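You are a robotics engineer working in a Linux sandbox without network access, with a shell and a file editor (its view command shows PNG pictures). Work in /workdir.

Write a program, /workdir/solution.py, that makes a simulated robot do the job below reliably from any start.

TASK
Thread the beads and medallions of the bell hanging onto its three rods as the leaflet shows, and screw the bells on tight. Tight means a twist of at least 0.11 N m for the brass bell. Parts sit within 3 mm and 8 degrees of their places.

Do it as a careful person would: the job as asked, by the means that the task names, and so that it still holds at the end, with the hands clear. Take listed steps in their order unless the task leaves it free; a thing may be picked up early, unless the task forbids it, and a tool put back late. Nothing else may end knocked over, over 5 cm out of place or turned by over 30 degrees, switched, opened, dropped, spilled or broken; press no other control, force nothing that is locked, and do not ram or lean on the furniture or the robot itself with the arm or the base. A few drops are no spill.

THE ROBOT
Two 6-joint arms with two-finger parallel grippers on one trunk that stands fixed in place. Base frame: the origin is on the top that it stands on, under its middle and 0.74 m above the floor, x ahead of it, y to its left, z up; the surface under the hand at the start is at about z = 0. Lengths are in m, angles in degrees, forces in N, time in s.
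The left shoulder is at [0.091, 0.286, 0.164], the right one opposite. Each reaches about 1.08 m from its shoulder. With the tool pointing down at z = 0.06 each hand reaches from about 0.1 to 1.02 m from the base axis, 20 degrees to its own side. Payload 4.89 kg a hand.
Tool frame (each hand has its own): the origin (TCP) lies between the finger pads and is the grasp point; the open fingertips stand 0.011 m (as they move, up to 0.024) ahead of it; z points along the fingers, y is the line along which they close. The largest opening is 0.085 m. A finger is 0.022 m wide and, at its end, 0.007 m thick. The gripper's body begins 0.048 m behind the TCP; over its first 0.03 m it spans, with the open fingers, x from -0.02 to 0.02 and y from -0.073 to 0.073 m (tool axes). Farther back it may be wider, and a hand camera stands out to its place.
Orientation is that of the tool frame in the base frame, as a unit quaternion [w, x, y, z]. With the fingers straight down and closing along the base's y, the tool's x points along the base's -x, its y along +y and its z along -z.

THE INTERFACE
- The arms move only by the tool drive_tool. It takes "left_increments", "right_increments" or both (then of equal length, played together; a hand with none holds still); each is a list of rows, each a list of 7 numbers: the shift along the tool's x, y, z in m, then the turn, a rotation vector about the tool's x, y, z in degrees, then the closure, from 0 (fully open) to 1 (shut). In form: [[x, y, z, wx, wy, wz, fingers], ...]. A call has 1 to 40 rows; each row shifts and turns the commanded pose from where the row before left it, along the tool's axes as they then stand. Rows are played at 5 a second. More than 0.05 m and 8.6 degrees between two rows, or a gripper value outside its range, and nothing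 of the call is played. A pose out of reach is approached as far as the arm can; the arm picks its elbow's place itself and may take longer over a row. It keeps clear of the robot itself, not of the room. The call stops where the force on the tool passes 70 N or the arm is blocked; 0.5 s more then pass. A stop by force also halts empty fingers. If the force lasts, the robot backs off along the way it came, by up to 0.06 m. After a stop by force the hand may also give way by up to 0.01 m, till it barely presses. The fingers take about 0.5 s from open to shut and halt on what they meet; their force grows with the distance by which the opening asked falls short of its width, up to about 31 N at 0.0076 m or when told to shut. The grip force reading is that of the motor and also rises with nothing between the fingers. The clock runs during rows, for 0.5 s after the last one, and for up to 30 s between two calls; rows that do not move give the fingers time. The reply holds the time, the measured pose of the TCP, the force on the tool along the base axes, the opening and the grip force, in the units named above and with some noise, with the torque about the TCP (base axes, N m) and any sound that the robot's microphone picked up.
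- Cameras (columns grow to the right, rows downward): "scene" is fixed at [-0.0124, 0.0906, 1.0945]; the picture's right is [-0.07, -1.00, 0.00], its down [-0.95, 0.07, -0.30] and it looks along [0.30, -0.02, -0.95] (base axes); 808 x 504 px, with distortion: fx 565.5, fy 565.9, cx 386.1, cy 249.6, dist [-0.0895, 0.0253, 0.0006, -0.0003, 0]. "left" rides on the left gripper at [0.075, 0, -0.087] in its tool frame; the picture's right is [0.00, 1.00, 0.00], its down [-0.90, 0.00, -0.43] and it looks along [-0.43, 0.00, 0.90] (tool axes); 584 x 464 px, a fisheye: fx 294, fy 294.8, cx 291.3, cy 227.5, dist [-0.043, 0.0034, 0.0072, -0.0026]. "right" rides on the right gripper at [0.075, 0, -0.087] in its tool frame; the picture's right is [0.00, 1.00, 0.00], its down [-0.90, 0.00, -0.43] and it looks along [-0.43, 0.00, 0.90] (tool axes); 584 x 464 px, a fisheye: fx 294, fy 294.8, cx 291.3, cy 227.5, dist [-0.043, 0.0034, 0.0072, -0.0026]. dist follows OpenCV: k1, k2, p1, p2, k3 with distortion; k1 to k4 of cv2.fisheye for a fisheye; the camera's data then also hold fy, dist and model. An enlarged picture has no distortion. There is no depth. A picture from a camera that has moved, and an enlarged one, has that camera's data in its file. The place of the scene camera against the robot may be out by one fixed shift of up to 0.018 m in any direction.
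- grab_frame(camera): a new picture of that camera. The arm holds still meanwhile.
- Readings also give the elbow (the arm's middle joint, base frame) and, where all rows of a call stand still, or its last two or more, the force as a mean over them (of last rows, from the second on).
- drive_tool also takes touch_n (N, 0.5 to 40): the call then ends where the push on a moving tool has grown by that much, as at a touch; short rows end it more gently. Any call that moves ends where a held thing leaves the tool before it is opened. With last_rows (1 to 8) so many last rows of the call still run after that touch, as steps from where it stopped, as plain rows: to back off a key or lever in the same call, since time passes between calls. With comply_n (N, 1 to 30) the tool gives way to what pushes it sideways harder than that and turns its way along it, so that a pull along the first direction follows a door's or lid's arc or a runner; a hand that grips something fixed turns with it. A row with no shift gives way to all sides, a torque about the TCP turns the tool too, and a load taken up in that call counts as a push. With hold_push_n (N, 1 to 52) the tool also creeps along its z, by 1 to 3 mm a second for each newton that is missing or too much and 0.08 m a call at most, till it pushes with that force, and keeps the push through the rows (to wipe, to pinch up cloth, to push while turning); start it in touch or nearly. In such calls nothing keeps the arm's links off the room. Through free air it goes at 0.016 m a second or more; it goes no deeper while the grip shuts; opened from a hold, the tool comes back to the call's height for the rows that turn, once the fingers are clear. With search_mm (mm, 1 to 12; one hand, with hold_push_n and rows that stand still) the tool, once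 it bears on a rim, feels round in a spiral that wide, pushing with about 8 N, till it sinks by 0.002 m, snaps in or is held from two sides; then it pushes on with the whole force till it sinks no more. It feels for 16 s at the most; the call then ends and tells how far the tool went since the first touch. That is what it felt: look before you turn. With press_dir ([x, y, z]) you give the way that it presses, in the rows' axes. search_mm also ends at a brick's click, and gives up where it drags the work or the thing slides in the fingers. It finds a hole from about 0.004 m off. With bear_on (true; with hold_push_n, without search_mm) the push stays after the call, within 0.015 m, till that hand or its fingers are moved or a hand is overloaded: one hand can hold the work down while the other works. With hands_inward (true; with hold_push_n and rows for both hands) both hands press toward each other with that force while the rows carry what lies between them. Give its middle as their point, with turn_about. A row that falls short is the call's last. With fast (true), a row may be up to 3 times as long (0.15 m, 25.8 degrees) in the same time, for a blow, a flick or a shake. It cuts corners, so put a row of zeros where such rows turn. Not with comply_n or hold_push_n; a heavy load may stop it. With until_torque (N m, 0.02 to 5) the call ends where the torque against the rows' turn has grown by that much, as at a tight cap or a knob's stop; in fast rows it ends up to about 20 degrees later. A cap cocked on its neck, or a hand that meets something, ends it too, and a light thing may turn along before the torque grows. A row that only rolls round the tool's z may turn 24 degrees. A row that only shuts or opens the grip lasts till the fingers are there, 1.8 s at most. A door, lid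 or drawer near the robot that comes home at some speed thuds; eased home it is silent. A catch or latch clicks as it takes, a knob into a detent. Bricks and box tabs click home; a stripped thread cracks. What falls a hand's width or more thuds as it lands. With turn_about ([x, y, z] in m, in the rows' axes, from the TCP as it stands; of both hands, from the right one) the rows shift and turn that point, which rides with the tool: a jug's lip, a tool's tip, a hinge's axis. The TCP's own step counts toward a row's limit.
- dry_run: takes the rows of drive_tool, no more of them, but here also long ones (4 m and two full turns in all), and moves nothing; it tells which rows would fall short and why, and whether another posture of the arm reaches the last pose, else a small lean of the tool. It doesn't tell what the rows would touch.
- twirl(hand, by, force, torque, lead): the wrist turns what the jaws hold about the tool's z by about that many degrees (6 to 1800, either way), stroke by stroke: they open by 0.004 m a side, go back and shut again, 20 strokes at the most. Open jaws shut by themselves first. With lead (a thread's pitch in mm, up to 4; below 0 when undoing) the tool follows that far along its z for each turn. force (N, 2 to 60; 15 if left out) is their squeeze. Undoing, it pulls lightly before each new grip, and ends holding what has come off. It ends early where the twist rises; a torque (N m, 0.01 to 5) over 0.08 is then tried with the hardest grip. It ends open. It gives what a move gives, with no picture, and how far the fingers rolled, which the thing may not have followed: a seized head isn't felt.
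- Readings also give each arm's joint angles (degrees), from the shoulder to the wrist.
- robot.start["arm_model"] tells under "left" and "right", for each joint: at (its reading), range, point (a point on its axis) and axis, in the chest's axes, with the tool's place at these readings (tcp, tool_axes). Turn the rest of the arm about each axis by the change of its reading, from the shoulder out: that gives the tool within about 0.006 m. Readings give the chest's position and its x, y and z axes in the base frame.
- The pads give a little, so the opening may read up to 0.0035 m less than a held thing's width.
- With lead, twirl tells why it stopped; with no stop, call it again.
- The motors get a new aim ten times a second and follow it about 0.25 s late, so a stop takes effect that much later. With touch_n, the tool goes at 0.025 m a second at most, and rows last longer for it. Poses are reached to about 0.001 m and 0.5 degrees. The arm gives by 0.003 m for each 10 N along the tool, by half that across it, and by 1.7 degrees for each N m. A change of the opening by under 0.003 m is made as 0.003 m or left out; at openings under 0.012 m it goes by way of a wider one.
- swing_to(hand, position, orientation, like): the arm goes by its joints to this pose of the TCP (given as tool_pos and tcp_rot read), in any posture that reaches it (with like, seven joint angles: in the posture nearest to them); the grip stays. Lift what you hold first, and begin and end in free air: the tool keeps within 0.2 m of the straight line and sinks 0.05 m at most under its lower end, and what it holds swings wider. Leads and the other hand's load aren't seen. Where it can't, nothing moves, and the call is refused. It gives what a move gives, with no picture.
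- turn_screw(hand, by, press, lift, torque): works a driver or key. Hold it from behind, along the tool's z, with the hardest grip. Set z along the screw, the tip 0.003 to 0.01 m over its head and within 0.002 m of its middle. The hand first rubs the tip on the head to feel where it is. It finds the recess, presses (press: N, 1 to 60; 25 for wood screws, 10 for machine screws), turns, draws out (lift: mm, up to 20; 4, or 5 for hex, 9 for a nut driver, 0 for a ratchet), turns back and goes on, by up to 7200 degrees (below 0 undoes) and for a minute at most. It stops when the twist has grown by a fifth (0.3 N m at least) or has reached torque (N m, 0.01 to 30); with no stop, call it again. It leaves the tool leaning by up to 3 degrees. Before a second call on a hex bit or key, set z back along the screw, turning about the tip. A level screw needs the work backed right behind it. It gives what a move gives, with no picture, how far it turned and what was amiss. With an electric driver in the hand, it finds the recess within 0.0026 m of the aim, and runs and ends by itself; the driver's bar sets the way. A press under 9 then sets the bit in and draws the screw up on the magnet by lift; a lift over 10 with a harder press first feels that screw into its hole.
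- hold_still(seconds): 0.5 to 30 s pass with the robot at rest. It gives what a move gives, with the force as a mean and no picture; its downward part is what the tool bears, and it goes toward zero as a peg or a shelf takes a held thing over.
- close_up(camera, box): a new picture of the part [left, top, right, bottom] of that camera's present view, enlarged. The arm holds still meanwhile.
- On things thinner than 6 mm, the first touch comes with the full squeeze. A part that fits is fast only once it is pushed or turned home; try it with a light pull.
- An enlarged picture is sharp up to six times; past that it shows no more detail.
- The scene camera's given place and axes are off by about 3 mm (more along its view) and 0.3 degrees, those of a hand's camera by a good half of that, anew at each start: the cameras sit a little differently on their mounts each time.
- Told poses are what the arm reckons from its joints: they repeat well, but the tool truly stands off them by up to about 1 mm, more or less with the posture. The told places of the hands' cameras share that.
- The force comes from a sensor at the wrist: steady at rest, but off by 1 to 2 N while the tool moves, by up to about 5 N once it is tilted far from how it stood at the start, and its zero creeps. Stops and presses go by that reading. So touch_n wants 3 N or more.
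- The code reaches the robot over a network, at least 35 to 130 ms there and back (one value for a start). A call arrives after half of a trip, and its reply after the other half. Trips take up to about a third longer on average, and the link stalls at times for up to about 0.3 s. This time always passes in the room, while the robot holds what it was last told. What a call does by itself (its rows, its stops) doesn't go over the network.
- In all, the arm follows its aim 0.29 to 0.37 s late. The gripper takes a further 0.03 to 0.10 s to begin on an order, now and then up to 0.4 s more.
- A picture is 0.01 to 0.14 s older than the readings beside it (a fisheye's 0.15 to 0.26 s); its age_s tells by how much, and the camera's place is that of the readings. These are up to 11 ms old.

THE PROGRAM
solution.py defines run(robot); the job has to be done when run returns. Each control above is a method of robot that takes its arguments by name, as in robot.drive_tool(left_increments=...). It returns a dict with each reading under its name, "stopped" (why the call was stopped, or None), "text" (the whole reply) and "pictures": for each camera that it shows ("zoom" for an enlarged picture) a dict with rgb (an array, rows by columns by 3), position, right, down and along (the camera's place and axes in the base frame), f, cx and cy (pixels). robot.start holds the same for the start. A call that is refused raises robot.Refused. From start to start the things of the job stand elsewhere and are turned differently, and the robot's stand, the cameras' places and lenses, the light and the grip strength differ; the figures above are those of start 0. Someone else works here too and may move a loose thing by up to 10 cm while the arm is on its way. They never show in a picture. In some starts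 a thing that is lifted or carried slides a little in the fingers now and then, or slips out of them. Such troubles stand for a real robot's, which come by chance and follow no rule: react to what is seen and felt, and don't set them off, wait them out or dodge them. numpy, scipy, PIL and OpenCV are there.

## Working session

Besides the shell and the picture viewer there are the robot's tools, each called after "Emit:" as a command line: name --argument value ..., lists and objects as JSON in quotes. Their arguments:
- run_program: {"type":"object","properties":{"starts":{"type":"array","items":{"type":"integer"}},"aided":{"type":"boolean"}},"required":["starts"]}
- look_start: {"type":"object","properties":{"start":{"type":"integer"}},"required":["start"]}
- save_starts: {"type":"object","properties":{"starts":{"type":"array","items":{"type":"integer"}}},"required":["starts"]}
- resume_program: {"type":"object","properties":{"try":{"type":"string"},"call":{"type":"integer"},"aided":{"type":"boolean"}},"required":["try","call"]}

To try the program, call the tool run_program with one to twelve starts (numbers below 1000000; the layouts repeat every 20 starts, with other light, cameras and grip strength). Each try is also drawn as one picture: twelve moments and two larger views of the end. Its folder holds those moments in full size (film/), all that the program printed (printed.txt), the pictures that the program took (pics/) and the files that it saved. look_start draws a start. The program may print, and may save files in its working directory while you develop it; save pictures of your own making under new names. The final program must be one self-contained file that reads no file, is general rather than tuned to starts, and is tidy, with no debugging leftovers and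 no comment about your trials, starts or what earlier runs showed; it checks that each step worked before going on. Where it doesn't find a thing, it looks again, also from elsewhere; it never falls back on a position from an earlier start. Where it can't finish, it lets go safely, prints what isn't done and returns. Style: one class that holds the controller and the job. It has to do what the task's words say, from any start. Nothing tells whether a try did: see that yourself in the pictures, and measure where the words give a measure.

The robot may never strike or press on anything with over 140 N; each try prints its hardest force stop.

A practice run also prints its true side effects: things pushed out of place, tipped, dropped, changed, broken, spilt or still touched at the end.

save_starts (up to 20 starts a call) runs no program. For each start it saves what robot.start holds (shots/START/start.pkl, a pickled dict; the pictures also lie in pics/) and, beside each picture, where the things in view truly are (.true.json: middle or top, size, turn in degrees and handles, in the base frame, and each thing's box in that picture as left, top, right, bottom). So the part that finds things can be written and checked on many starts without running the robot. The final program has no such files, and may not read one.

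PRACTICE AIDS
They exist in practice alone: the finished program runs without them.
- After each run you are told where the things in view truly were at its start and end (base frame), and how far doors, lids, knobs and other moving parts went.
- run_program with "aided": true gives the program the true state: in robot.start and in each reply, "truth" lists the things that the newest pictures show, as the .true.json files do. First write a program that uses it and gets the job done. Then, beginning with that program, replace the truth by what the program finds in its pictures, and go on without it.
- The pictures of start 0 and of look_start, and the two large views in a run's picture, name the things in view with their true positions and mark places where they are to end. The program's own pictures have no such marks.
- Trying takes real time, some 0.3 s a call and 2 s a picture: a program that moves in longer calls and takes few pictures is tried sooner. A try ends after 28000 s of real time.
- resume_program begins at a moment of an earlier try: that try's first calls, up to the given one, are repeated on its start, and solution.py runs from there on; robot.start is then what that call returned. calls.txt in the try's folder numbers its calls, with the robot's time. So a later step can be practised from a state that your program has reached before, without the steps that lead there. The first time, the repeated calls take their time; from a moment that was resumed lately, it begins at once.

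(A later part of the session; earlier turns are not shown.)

```bash
cd /workdir; wc -l w/main.py w/dev.py w/x_drop.py; cat w/main.py
```

```text
  940 w/main.py
   66 w/dev.py
   54 w/x_drop.py
 1060 total
"""Threads the beads and medallions of a bell hanging onto its three rods and screws the bells on.

Lengths are in m and angles in degrees; the shapes of the parts and the spreads of a fit are in mm.
A part's z axis is its bore; a medallion's y axis stands on its faces.
"""
from types import SimpleNamespace

import cv2
import numpy as np
from scipy.optimize import least_squares
from scipy.spatial.transform import Rotation

MM = 1e-3
CELL = 0.002             # of the colour maps
UPRIGHT = np.eye(3)
X, Y, UP = UPRIGHT

TRAY_FLOOR = 0.005
BAR_TOP = 0.039
BAR_SIZE = np.array([0.220, 0.024])
TIP_HEIGHT = 0.135
ROD_SPACING = 0.080
THREAD_PITCH = 0.0007
TIGHT_TWIST = 0.11       # N m
AIMED_TWIST = 0.21
STROKE = 260             # roll of the wrist in one screwing stroke

FULL_OPENING = 0.085
PALM = 0.043             # room for a rod behind the TCP
CARRY_HEIGHT = 0.23      # clears the rods
SAFE_HEIGHT = 0.36       # clears the leaflet too
FAR = 0.39               # beyond this x the hand travels at the safe height
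PARK = {'left': np.array([0.45, 0.30, 0.62]), 'right': np.array([0.45, -0.30, 0.62])}
LOOKOUTS = [np.array([x, y, z]) for x, z in ((0.33, 0.30), (0.55, SAFE_HEIGHT))
            for y in (-0.09, 0.17, -0.35, 0.45, -0.62)]


# ---------------------------------------------------------------- geometry

def turn(vector):
    return Rotation.from_rotvec(vector, degrees=True).as_matrix()


def turn_of(R):
    return Rotation.from_matrix(R).as_rotvec(degrees=True)


def spin(yaw):
    return turn(yaw * UP)


def down(yaw, lean=0):
    """The tool pointing down, turned by yaw, its fingers swung toward the camera's side by lean."""
    return spin(yaw) @ np.diag([-1.0, 1.0, -1.0]) @ turn(lean * Y)


def bearing(vector):
    return np.degrees(np.arctan2(vector[1], vector[0]))


def yaw_of(R):
    return bearing(R[:, 1]) - 90


def wrap(angle, period=360):
    return (angle + period / 2) % period - period / 2


def at_height(p, z):
    return np.array([p[0], p[1], z])


def apart(a, b):
    """Distance as seen from above."""
    return np.linalg.norm((a - b)[..., :2], axis=-1)


# ---------------------------------------------------------------- shapes
# An outline is a function that gives the line segments seen from an eye, in the thing's own axes.

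def ring(radius, z):
    angles = np.linspace(0, 2 * np.pi, 41)
    return np.c_[radius * np.cos(angles), radius * np.sin(angles), np.full(41, z)] * MM


def lathed(profile):
    return np.vstack([ring(radius, z)[:-1] for radius, z in profile])


def ring_lines(radius, z, slope, eye):
    """The visible part of a ring on a surface whose normal rises by slope."""
    points = ring(radius, z)
    normals = ring(1 / MM, 0) * np.cos(np.radians(slope)) + UP * np.sin(np.radians(slope))
    sight = eye - points
    facing = (sight * normals).sum(1) > 0.12 * np.linalg.norm(sight, axis=1)
    return np.stack([points[:-1], points[1:]], 1)[facing[:-1]]


def silhouette(points, eye):
    along = points.mean(0) - eye
    along /= np.linalg.norm(along)
    across = np.cross(along, UPRIGHT[np.argmin(abs(along))])
    rays = points - eye
    flat = np.c_[rays @ across, rays @ np.cross(along, across)] / (rays @ along)[:, None]
    hull = points[cv2.convexHull(np.float32(flat * 1e3), returnPoints=False)[:, 0]]
    return np.stack([hull, np.roll(hull, -1, 0)], 1)


def bore_lines(half, eye):
    return [ring_lines(radius, side * z, side * 90, eye)
            for side in (1, -1) for radius, z in ((3.5, half), (2.5, half - 1))]


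def round_outline(eye):
    ball = lathed((10.95 * np.cos(a), 10.85 * np.sin(a)) for a in np.linspace(-1.19, 1.19, 13))
    band = [ring_lines(11, side, 5 * side, eye) for side in (1, -1)]
    return np.vstack([silhouette(ball, eye), *band, *bore_lines(10.05, eye)])


def barrel_outline(eye):
    barrel = lathed([(3.5, -13), (10.45, -11), (11, -5), (11, 5), (10.45, 11), (3.5, 13)])
    bands = [ring_lines(11, z, 0, eye) for z in (-5.9, -4, 4, 5.9)]
    return np.vstack([silhouette(barrel, eye), *bands, ring_lines(10.45, 11, 0, eye), *bore_lines(13, eye)])


def medallion_outline(eye):
    angles = np.radians(22.5 + 45 * np.arange(9))
    corners = np.c_[np.cos(angles), np.zeros(9), np.sin(angles)] * 23.7 * MM
    a, b, face = corners[:-1], corners[1:], 7.9 * MM * Y
    facing = ((eye - (a + b) / 2) * (a + b)).sum(1) > 0
    rims = [np.stack([a + side * face, b + side * face], 1)[facing | (side * eye[1] > face[1])]
            for side in (1, -1)]
    creases = np.stack([a - face, a + face], 1)[facing | np.roll(facing, 1)]
    return np.vstack([creases, *rims, *bore_lines(21.9, eye)])


def bell_outline(eye):
    skirt = lathed([(15.66, 18), (14.8, 0), (13.56, -5.6)])
    clapper = lathed([(1.5, 15.1), (3.4, 12.9), (3.4, 10.2)])
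    inside = np.vstack([ring_lines(10, -7.4, 90, eye), silhouette(clapper, eye), ring_lines(1.5, 15.1, 90, eye)])
    points = inside[:, 0]
    in_mouth = points + (eye - points) * ((18 * MM - points[:, 2]) / (eye[2] - points[:, 2]))[:, None]
    seen = (apart(in_mouth, 0) < 14.4 * MM) & (eye[2] > 18 * MM)
    rim = [ring_lines(15.66, 18, 0, eye), ring_lines(14.44, 18, 90, eye)]
    return np.vstack([silhouette(skirt, eye), *rim, inside[seen]])


def rod_outline(bare):
    """The outline of a rod's top, with so many mm bare; the origin is its tip."""
    def outline(eye):
        sides = silhouette(lathed([(0.92, 0), (2, -1.6), (2, -bare)]), eye)
        lines = [sides[sides[:, :, 2].max(1) > (0.1 - bare) * MM], ring_lines(0.92, 0, 90, eye)]
        if bare > 10.4:
            lines.append(ring_lines(2, -10.4, 0, eye))
        return np.vstack(lines)
    return outline


# ---------------------------------------------------------------- the kit
# half: half the length of the bore; width: between the fingers; behind: from the middle to the TCP;
# colour: hue, span of hue and least saturation.

ROUND_BEAD = dict(outline=round_outline, half=0.010, radius=0.011, width=0.0225, behind=0.017, flat=False)
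BARREL_BEAD = dict(outline=barrel_outline, half=0.013, radius=0.012, width=0.0225, behind=0.015, flat=False)
MEDALLION = dict(outline=medallion_outline, half=0.022, radius=0.016, width=0.016, behind=0.022, flat=True)
BRASS_BELL = dict(outline=bell_outline, half=0.018, radius=0.016, width=0.0305, behind=0.021, flat=False)
GREEN = SimpleNamespace(name='green bead', colour=(135, 45, 0.25), **ROUND_BEAD)
PINK = SimpleNamespace(name='pink bead', colour=(340, 17, 0.33), **ROUND_BEAD)
YELLOW = SimpleNamespace(name='yellow bead', colour=(53, 15, 0.42), **BARREL_BEAD)
BLUE = SimpleNamespace(name='blue medallion', colour=(222, 30, 0.35), **MEDALLION)
ORANGE = SimpleNamespace(name='orange medallion', colour=(19, 8, 0.62), **MEDALLION)
BELL = SimpleNamespace(name='bell', colour=(37, 15, 0.62), **BRASS_BELL)
KINDS = (GREEN, PINK, YELLOW, BLUE, ORANGE, BELL)
BAR_COLOUR = (0, 13, 0.33)
WOOD = np.array([1, 0.815, 0.59])

# The leaflet's layers from the bar up, each from the left rod to the right one.
LEAFLET = ((GREEN, YELLOW, GREEN), (BLUE, ORANGE, BLUE), (YELLOW, PINK, YELLOW), (BELL, BELL, BELL))
ROD_NAMES = ('left', 'middle', 'right')


def stack_top(stack):
    return BAR_TOP + sum(2 * kind.half for kind in stack)


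def seat(tip, stack):
    """Where the middle of the stack's last part belongs."""
    return at_height(tip, stack_top(stack) - stack[-1].half)


# ---------------------------------------------------------------- pictures

def make_view(picture, mount=np.zeros(6), gain=1.0):
    """A picture with its camera, corrected by the mount's error (mm and degrees, camera axes)."""
    axes = np.array([picture['right'], picture['down'], picture['along']], float)
    return SimpleNamespace(
        picture=picture, rgb=picture['rgb'], gain=gain, edges={},
        eye=np.array(picture['position']) + mount[:3] * MM @ axes, axes=turn(mount[3:]) @ axes,
        f=np.array([picture['f'], picture.get('fy', picture['f'])]), c=np.array([picture['cx'], picture['cy']]),
        fisheye=picture['dist'] if picture.get('model') == 'fisheye' else None)


def project(view, points):
    local = (points - view.eye) @ view.axes.T
    flat = local[..., :2] / np.maximum(local[..., 2:], 1e-3)
    if view.fisheye is not None:
        radius = np.linalg.norm(flat, axis=-1, keepdims=True) + 1e-12
        angle = np.arctan(radius)
        flat = flat * angle * np.polyval([*view.fisheye[::-1], 1], angle ** 2) / radius
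    return flat * view.f + view.c


def along_sight(view, point, z):
    """Where the line of sight through a point meets a height."""
    ray = point - view.eye
    return view.eye + ray * (z - view.eye[2]) / ray[2]


def hsv(rgb):
    return cv2.split(cv2.cvtColor(np.float32(rgb) / 255, cv2.COLOR_RGB2HSV))


def white_balance(rgb):
    """The gains that give the table its wooden colour."""
    hue, saturation, value = hsv(rgb)
    wood = (hue > 15) & (hue < 55) & (saturation > 0.25) & (saturation < 0.65) & (value > 0.3) & (value < 0.97)
    if wood.mean() < 0.03:
        return np.ones(3)
    gain = WOOD / np.median(rgb[wood], 0)
    return gain / gain[1]


def colour_mask(rgb, colour):
    hue, saturation, value = hsv(rgb)
    return np.uint8((abs(wrap(hue - colour[0])) < colour[1]) & (saturation > colour[2]) & (value > 0.08))


def colour_map(view, colour, z):
    """Where a colour lies on a level plane, cell by cell, and the places of these cells."""
    span = np.arange(-0.36, 0.36, CELL)
    x, y = np.meshgrid(view.eye[0] + span, view.eye[1] + span, indexing='ij')
    places = np.dstack([x, y, np.full_like(x, z)])
    image = cv2.remap(view.rgb, np.float32(project(view, places)), None, cv2.INTER_LINEAR)
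    mask = cv2.morphologyEx(colour_mask(image * view.gain, colour), cv2.MORPH_CLOSE, np.ones((3, 3)))
    return np.float32(mask), places


def patch_map(view, kind, z):
    """How much each cell of a level plane is the middle of a patch with a part's colour and size."""
    mask, places = colour_map(view, kind.colour, z)
    inner, outer = (cv2.GaussianBlur(mask, (0, 0), k * kind.radius / CELL) for k in (0.6, 1.8))
    return inner - outer, places


def spots_of(view, kind):
    """Places on the table where such a part may lie, the likeliest first."""
    strength, places = patch_map(view, kind, TRAY_FLOOR + kind.half)
    peaks = (strength == cv2.dilate(strength, np.ones((13, 13)))) & (strength > 0.1)
    return places[peaks][np.argsort(-strength[peaks])]


def rough_tips(view, stacks):
    """The rods' tips by the red of the bar and the colours of the topmost parts, or None."""
    red, places = colour_map(view, BAR_COLOUR, BAR_TOP)
    tops = [(side, patch_map(view, stack[-1], stack_top(stack) - stack[-1].half)[0])
            for side, stack in zip((1, 0, -1), stacks) if stack]
    cells = np.moveaxis(np.mgrid[-60:61, -60:61], 0, -1) * CELL
    best, tips = 0.45, None
    for yaw in range(0, 180, 2):
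        axes = spin(yaw)
        bar = cv2.GaussianBlur(np.float32((abs(cells @ axes[:2, :2]) < BAR_SIZE / 2).all(-1)), (0, 0), 1.5)
        merit = cv2.filter2D(red, -1, bar / bar.sum(), borderType=cv2.BORDER_CONSTANT)
        for side, top in tops:
            merit += 0.4 * np.roll(top, np.rint(-side * ROD_SPACING * axes[:2, 0] / CELL).astype(int), (0, 1))
        if merit.max() > best:
            best = merit.max()
            middle = at_height(places.reshape(-1, 3)[merit.argmax()], TIP_HEIGHT)
            tips = middle + np.outer([1, 0, -1], axes[:, 0]) * ROD_SPACING
    return tips


def edge_field(view, blur):
    """The picture's edges as vectors at twice their angle, so that their sign doesn't matter."""
    if blur not in view.edges:
        image = np.float32(view.rgb)
        level = cv2.GaussianBlur(image, (0, 0), 2 * blur + 6) + 25
        image = cv2.GaussianBlur(image, (0, 0), blur)
        gx, gy = (cv2.Sobel(image, cv2.CV_32F, *order, scale=blur * 2.5 / 8) / level for order in ((1, 0), (0, 1)))
        view.edges[blur] = np.dstack([(gx * gx - gy * gy).mean(2), (2 * gx * gy).mean(2)])
    return view.edges[blur]


def outline_samples(view, outline, p, R, count=240):
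    """Evenly spread points of an outline, and the edge field's direction to expect at each."""
    lines = outline((view.eye - p) @ R)
    ends = project(view, lines @ R.T + p)
    along = ends[:, 1] - ends[:, 0]
    length = np.linalg.norm(along, axis=1) + 1e-9
    total = np.cumsum(length)
    at = (np.arange(count) + 0.5) / count * total[-1]
    i = np.searchsorted(total, at)
    share = ((total[i] - at) / length[i])[:, None]
    angle = 2 * np.arctan2(along[i, 1], along[i, 0])
    return lines[i, 0] * share + lines[i, 1] * (1 - share), -np.c_[np.cos(angle), np.sin(angle)]


def edge_support(view, blur, pixels, directions):
    """For each set of pixels, from 0 to 1, how well edges run through them."""
    field = cv2.remap(edge_field(view, blur), np.float32(pixels), None, cv2.INTER_LINEAR)
    strength = np.sqrt(np.maximum((field * directions).sum(-1), 0))
    return (strength / (strength + 0.06)).mean(1)


def fit(view, outline, p, R, shifts, turns=(), blurs=(5, 2.5, 1.2)):
    """Lays an outline on the picture's edges, from coarse to fine, and gives its pose and score.

    shifts and turns are the ways in which the pose may differ, each as long as its likely error.
    """
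    ways = np.array([[*shift, 0, 0, 0] for shift in shifts] + [[0, 0, 0, *axis] for axis in turns], float)
    count = len(ways)
    rng = np.random.default_rng(0)

    def pose(x):
        change = x @ ways
        return p + change[:3] * MM, turn(change[3:]) @ R

    def pixels(x):
        q, Q = pose(x)
        return project(view, points @ Q.T + q)

    x, spread = np.zeros(count), np.eye(count)
    for blur in blurs:
        points, directions = outline_samples(view, outline, *pose(x))
        start = pixels(x)
        slope = np.array([(pixels(x + 0.01 * way) - start).ravel() * 100 for way in np.eye(count)])
        if blur != blurs[0]:
            stiffness = slope @ slope.T / len(points) / (1.5 * blur) ** 2 + 2 * np.eye(count)
            spread = np.linalg.cholesky(np.linalg.inv(stiffness)).T
        best = np.zeros(count)
        for size in (750 * count if blur == blurs[0] else 400, 300, 200, 200, 200, 200):
            steps = np.vstack([best, best + rng.standard_normal((size - 1, count)) @ spread])
            merit = edge_support(view, blur, start + (steps @ slope).reshape(size, -1, 2), directions)
            elite = steps[np.argsort(0.004 * ((x + steps) ** 2).sum(1) - merit)[:size // 10]]
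            best = elite[0]
            scatter = (elite - best).T @ (elite - best) / len(elite)
            spread = 0.8 * np.linalg.cholesky(scatter + 1e-8 * np.eye(count)).T
        x = x + best
    q, Q = pose(x)
    points, directions = outline_samples(view, outline, q, Q)
    return SimpleNamespace(p=q, R=Q, score=edge_support(view, blurs[-1], pixels(x)[None], directions)[0])


def colour_share(view, kind, points):
    """Which share of the region that some points span has a kind's colour."""
< truncated lines 360-612 >
...     view = make_view(picture, mount)
                tip = sight_tip(view, tips[rod], self.stacks[rod], spread)
                if tip.score > 0.5:
                    sightings.append((picture, rod, project(view, tip.p)))
            if len(sightings) < 6:
                return False
            mount, tips, misses = adjust(sightings, tips)
        if np.median(misses) > 0.5:
            return False
        self.arm.mount, self.tips = mount, tips
        return True

    def bar_yaw(self):
        return bearing(self.tips[0] - self.tips[2])

    def survey(self, place, kinds):
        """Notes the loose parts of these kinds that can be seen from a place."""
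        view = self.look_from(place)
        threaded = [seat(tip, stack[:n + 1]) for tip, stack in zip(self.tips, self.stacks) for n in range(len(stack))]
        for kind in kinds:
            wanted = sum(layer.count(kind) for layer in LEAFLET) - sum(stack.count(kind) for stack in self.stacks)
            for spot in spots_of(view, kind)[:wanted + 4]:
                if sum(part.kind is kind for part in self.loose) >= wanted:
                    break
                known = threaded + [part.p for part in self.loose]
                if any(apart(along_sight(view, p, spot[2]), spot) < 0.018 for p in known):
                    continue
                part = recognise(self.zoom(spot, 0.045), spot)
                if part and self.is_news(part):
                    self.loose.append(part)

    def is_news(self, part):
        """Whether a part is neither noted yet nor one that was tried twice in vain."""
        failures = sum(other.kind is part.kind and apart(other.p, part.p) < 0.005 for other in self.failed)
        return failures < 2 and all(apart(other.p, part.p) > 0.012 for other in self.loose)

    def find(self, kind, near):
        """A loose part of this kind; if none is known, the table is searched outward from near."""
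        for place in (None, *self.lookouts_near(near)):
            if place is not None:
                self.survey(place, [kind])
            parts = [part for part in self.loose if part.kind is kind]
            if parts:
                part = min(parts, key=lambda part: apart(part.p, near))
                self.loose = [other for other in self.loose if other is not part]
                return part
        raise RuntimeError(f'no {kind.name} is found')

    def view_stack(self, rod):
        """A slanting view of a rod from the robot's side."""
        facing = self.bar_yaw() - 90
        self.travel(at_height(self.tips[rod] - 0.04 * spin(facing) @ X, CARRY_HEIGHT), down(facing))
        return self.zoom(at_height(self.tips[rod], 0.1), 0.075)

    def on_rod(self, view, rod, stack):
        """The stack's last part as it sits on the rod, or None if it is not in its place."""
        kind, place = stack[-1], seat(self.tips[rod], stack)
        turns = [5 * UP] if kind.flat else []
        part = fit_part(view, kind, place, spin(self.bar_yaw()), [0.7 * X, 0.7 * Y, 2 * UP], turns)
        return part if convincing(part, 0.42, 0.2) and np.linalg.norm(part.p - place) < 0.006 else None

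    # ------------------------------------------------------------ picking

    def grip_pose(self, part):
        """The least leaning pose of the tool that reaches a part, or None."""
        if part.kind.flat:
            yaws = sorted(yaw_of(part.R) + np.array([0, 180]), key=lambda yaw: abs(wrap(yaw - 90)))
            ways = [(yaw, lean) for lean in (0, 15, 25) for yaw in yaws]
        else:
            ways = [(0, 0)] + [(bearing(part.p - self.arm.base), lean) for lean in (10, 15, 20, 25, 30)]
        for yaw, lean in ways:
            R = down(yaw, lean)
            p = part.p - part.kind.behind * R[:, 2] + 0.002 * bool(lean) * UP
            if self.reaches(p, R):
                return p, R
        return None

    def look_closely(self, part):
        """Hovers over a part and gives it as seen from there, or None if it is gone or out of reach."""
        kind = part.kind
        for _ in range(3):
            pose = self.grip_pose(part)
            if pose is None:
                return None
            self.set_opening(kind.width + 0.017)
            self.travel(pose[0] + 0.07 * UP, pose[1])
            seen = fit_part(self.zoom(part.p, 0.04), kind, part.p, part.R, [3 * X, 3 * Y], [4 * UP] if kind.flat else [])
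            if not convincing(seen):
                return None
            if apart(seen.p, part.p) < 0.005:
                return seen
            part = seen
        return None

    def pick(self, part):
        """Lifts a loose part and tells whether it is in the fingers."""
        self.use(self.hand_for(part.p))
        part = self.look_closely(part)
        pose = part and self.grip_pose(part)
        if not pose:
            return False
        p, R = pose
        width = part.kind.width
        if self.travel(p + 0.035 * UP, R) and self.move(p, R, step=0.005, touch_n=8) and self.grip(width):
            p, R = self.pose()
            self.held = SimpleNamespace(kind=part.kind, width=width, source=(p, R),
                                        p=(part.p - p) @ R * [1, 0, 1], R=R.T @ spin(yaw_of(R)))
        else:
            self.release(width + 0.017)
        self.move(at_height(p, CARRY_HEIGHT))
        return self.holding()

    def holding(self):
        return self.held is not None and self.grips(self.held.width)

    # ------------------------------------------------------------ threading

    def carrying_pose(self, foot, yaw):
        """The tool's pose that sets the held part upright with its bore's lower end at foot."""
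        R = spin(yaw) @ self.held.R.T
        return foot + self.held.kind.half * UP - R @ self.held.p, R

    def threading_yaws(self, rod):
        """The yaws at which the held part can go onto a rod, the handiest first."""
        if self.held.kind.flat:
            now = yaw_of(self.aim[1] @ self.held.R)
            yaws = sorted(self.bar_yaw() + np.array([0, 180]), key=lambda yaw: abs(wrap(yaw - now)))
        else:
            yaws = self.bar_yaw() - 90 + np.array([0, 25, -25])
        return [yaw for yaw in yaws if self.reaches(*self.carrying_pose(self.tips[rod] - 0.02 * UP, yaw))]

    def measure_held(self):
        """Measures how the part now sits in the fingers and tells whether that worked."""
        held = self.held
        self.rest()
        p, R = self.pose()
        middle = p + R @ held.p
        part = fit_part(self.zoom(middle, 0.03), held.kind, middle, R @ held.R,
                        [1.5 * R[:, 0], 0.4 * R[:, 1], 4 * UP], [3 * R[:, 1], 0.5 * R[:, 0]])
        if convincing(part):
            held.p, held.R = (part.p - p) @ R, R.T @ part.R
        return convincing(part)

    def hover(self, rod, yaw):
        """Holds the part above and beside the tip, measures both, and tells whether both were seen."""
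        p, R = self.carrying_pose(self.tips[rod] + 0.045 * UP, yaw)
        aside = 0.05 * R[:, 1] * np.sign(R[:, 1] @ (p - self.arm.base)) - 0.015 * at_height(R[:, 0], 0)
        if not (self.travel(p + aside, R) and self.holding() and self.measure_held()):
            return False
        tip = sight_tip(self.zoom(self.tips[rod] - 0.008 * UP, 0.025), self.tips[rod], self.stacks[rod], 1.5)
        if tip.score < 0.5 or apart(tip.p, self.tips[rod]) > 0.004:
            self.find_rods()
            return False
        self.tips[rod] = tip.p
        return True

    def lower_onto(self, rod, yaw):
        """Lowers the held part over the tip and tells whether the rod went in."""
        kind, tip = self.held.kind, self.tips[rod]
        for height in (0.045, 0.012):
            if not self.move(*self.carrying_pose(tip + height * UP, yaw)):
                return False
        p, R = self.carrying_pose(at_height(tip, stack_top(self.stacks[rod]) - 0.001), yaw)
        self.move(at_height(p, max(p[2], TIP_HEIGHT - PALM)), R, step=0.005, touch_n=6 if kind is BELL else 12)
        p, R = self.pose()
        foot = (p + R @ self.held.p)[2] - kind.half
        if foot < TIP_HEIGHT - (0.0012 if kind is BELL else 0.004):
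            return True
        self.move(p + 0.02 * UP)
        return False

    def thread(self, rod):
        """Puts the held part onto a rod and lets go; ends early, with open fingers, if the part is lost."""
        for attempt in range(6):
            if not self.holding():
                self.rest(2)
                break
            yaws = self.threading_yaws(rod)
            if not yaws:
                raise RuntimeError(f'the {ROD_NAMES[rod]} rod is out of reach')
            yaw = yaws[attempt // 2 % len(yaws)]
            if self.hover(rod, yaw) and self.lower_onto(rod, yaw):
                if self.held.kind is BELL:
                    self.catch_thread()
                break
        else:
            raise RuntimeError(f'the {self.held.kind.name} does not go onto the {ROD_NAMES[rod]} rod')
        self.release(self.held.width + 0.017)

    def catch_thread(self):
        """Gives the bell its first quarter turn, so that it stays on the rod by itself."""
        twist = -8 * UP @ self.pose()[1]
        self.drive([[0, 0, 0, *twist, self.closure]] * 12, turn_about=self.held.p.tolist())
        self.aim = self.pose()

    def add(self, kind, rod):
        """Brings a part of this kind onto a rod and makes sure that it sits there."""
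        stack = self.stacks[rod] + [kind]
        near = self.tips[rod]
        for _ in range(8):
            part = self.find(kind, near)
            near = part.p
            self.pick(part)
            if self.held:
                self.thread(rod)
                if self.on_rod(self.view_stack(rod), rod, stack):
                    self.stacks[rod] = stack
                    return
            else:
                self.failed.append(part)
            self.loose = [other for other in self.loose if other.kind is not kind]
        raise RuntimeError(f'the {kind.name} does not get onto the {ROD_NAMES[rod]} rod')

    def medallion_skew(self, rod):
        """By how much a rod's medallion is turned out of line with the bar."""
        for _ in range(2):
            part = self.on_rod(self.view_stack(rod), rod, self.stacks[rod][:2])
            if part:
                return wrap(yaw_of(part.R) - self.bar_yaw(), 180)
            self.find_rods()
        raise RuntimeError(f'the medallion on the {ROD_NAMES[rod]} rod is not seen')

    def align_medallion(self, rod):
        """Turns a medallion in line with the bar by its edges."""
        width = 2 * MEDALLION['half']
        for _ in range(3):
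            skew = self.medallion_skew(rod)
            if abs(skew) < 3:
                return
            p = seat(self.tips[rod], self.stacks[rod][:2]) + 0.018 * UP
            self.set_opening(width + 0.012)
            self.travel(p + 0.06 * UP, down(self.bar_yaw() - 90 + skew))
            if self.move(p, step=0.005, touch_n=8) and self.grip(width):
                self.move(p, down(self.bar_yaw() - 90))
            self.release(width + 0.012)

    # ------------------------------------------------------------ screwing

    def tighten(self):
        """Turns on in small steps and tells whether the measured twist reached its mark."""
        self.rest()
        idle = self.sense('torque')[2]
        twists = [0, 0]
        if self.grip(BELL.width):
            while min(twists[-2:]) < AIMED_TWIST and len(twists) < 16:
                self.roll(8 if twists[-1] < AIMED_TWIST else 3)
                twists.append(self.sense('torque')[2] - idle)
        self.release(BELL.width + 0.012)
        return sorted(twists)[-2] > TIGHT_TWIST + 0.04

    def run_down(self, rod):
        """Screws a bell down stroke by stroke and tells whether it ended tight."""
        p = seat(self.tips[rod], self.stacks[rod]) + (BELL.behind + 0.002) * UP
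        start = self.easy_yaw(p) + STROKE / 2
        self.set_opening(BELL.width + 0.015)
        self.travel(at_height(p, CARRY_HEIGHT), down(start))
        if not (self.move(p + 0.03 * UP) and self.move(p, step=0.005, touch_n=8)):
            return False
        for _ in range(12):
            if not self.grip(BELL.width):
                self.release(BELL.width + 0.015)
                return False
            free = self.roll(STROKE, THREAD_PITCH, until_torque=0.07)
            self.release(BELL.width + 0.012)
            self.roll(-((start - yaw_of(self.aim[1]) + 30) % 360 - 30))
            if not free:
                if self.tighten():
                    return True
                self.roll(-((start - yaw_of(self.aim[1]) + 30) % 360 - 30))
        return False

    def screw_on(self, rod):
        for _ in range(3):
            if self.run_down(rod):
                self.tight.add(rod)
                return
            self.find_rods()
        raise RuntimeError(f'the bell on the {ROD_NAMES[rod]} rod does not get tight')

    # ------------------------------------------------------------ the job

    def prepare(self):
        """Finds the rods with both hands' cameras and takes stock of the parts on either side."""
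        for self.hand in PARK:
            self.aim = self.pose()
            self.park()
        self.find_rods()
        for hand, side in (('right', -1), ('left', 1)):
            self.use(hand)
            if not self.arm.mount.any():
                self.find_rods()
            self.survey(np.array([0.33, self.tips[1][1] + 0.27 * side, 0.30]), KINDS)

    def build(self):
        self.prepare()
        for layer in LEAFLET:
            for rod, kind in enumerate(layer):
                self.add(kind, rod)
                if kind is BELL:
                    self.screw_on(rod)
                elif len(self.stacks[rod]) > 1:
                    self.align_medallion(rod)
        for rod in range(3):
            skew = self.medallion_skew(rod)
            if abs(skew) > 8:
                print(f'Not done: the medallion on the {ROD_NAMES[rod]} rod is turned by {skew:.0f} degrees.')

    def withdraw(self):
        """Puts back what is still held and takes the hand away."""
        if self.holding():
            p, R = self.held.source
            self.travel(p + 0.03 * UP, R)
            self.move(p, step=0.005, touch_n=6)
            self.release(self.held.width + 0.017)
        self.travel(PARK[self.hand], down(0))

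    def report(self):
        for rod, name in enumerate(ROD_NAMES):
            for layer in LEAFLET[len(self.stacks[rod]):]:
                print(f'Not done: the {layer[rod].name} is not on the {name} rod.')
            if rod not in self.tight:
                print(f'Not done: no bell is tight on the {name} rod.')

    def run(self):
        try:
            self.build()
        except (RuntimeError, self.robot.Refused) as trouble:
            print(f'Stopped: {trouble}.')
        self.withdraw()
        self.report()


def run(robot):
    BellHanging(robot).run()
```

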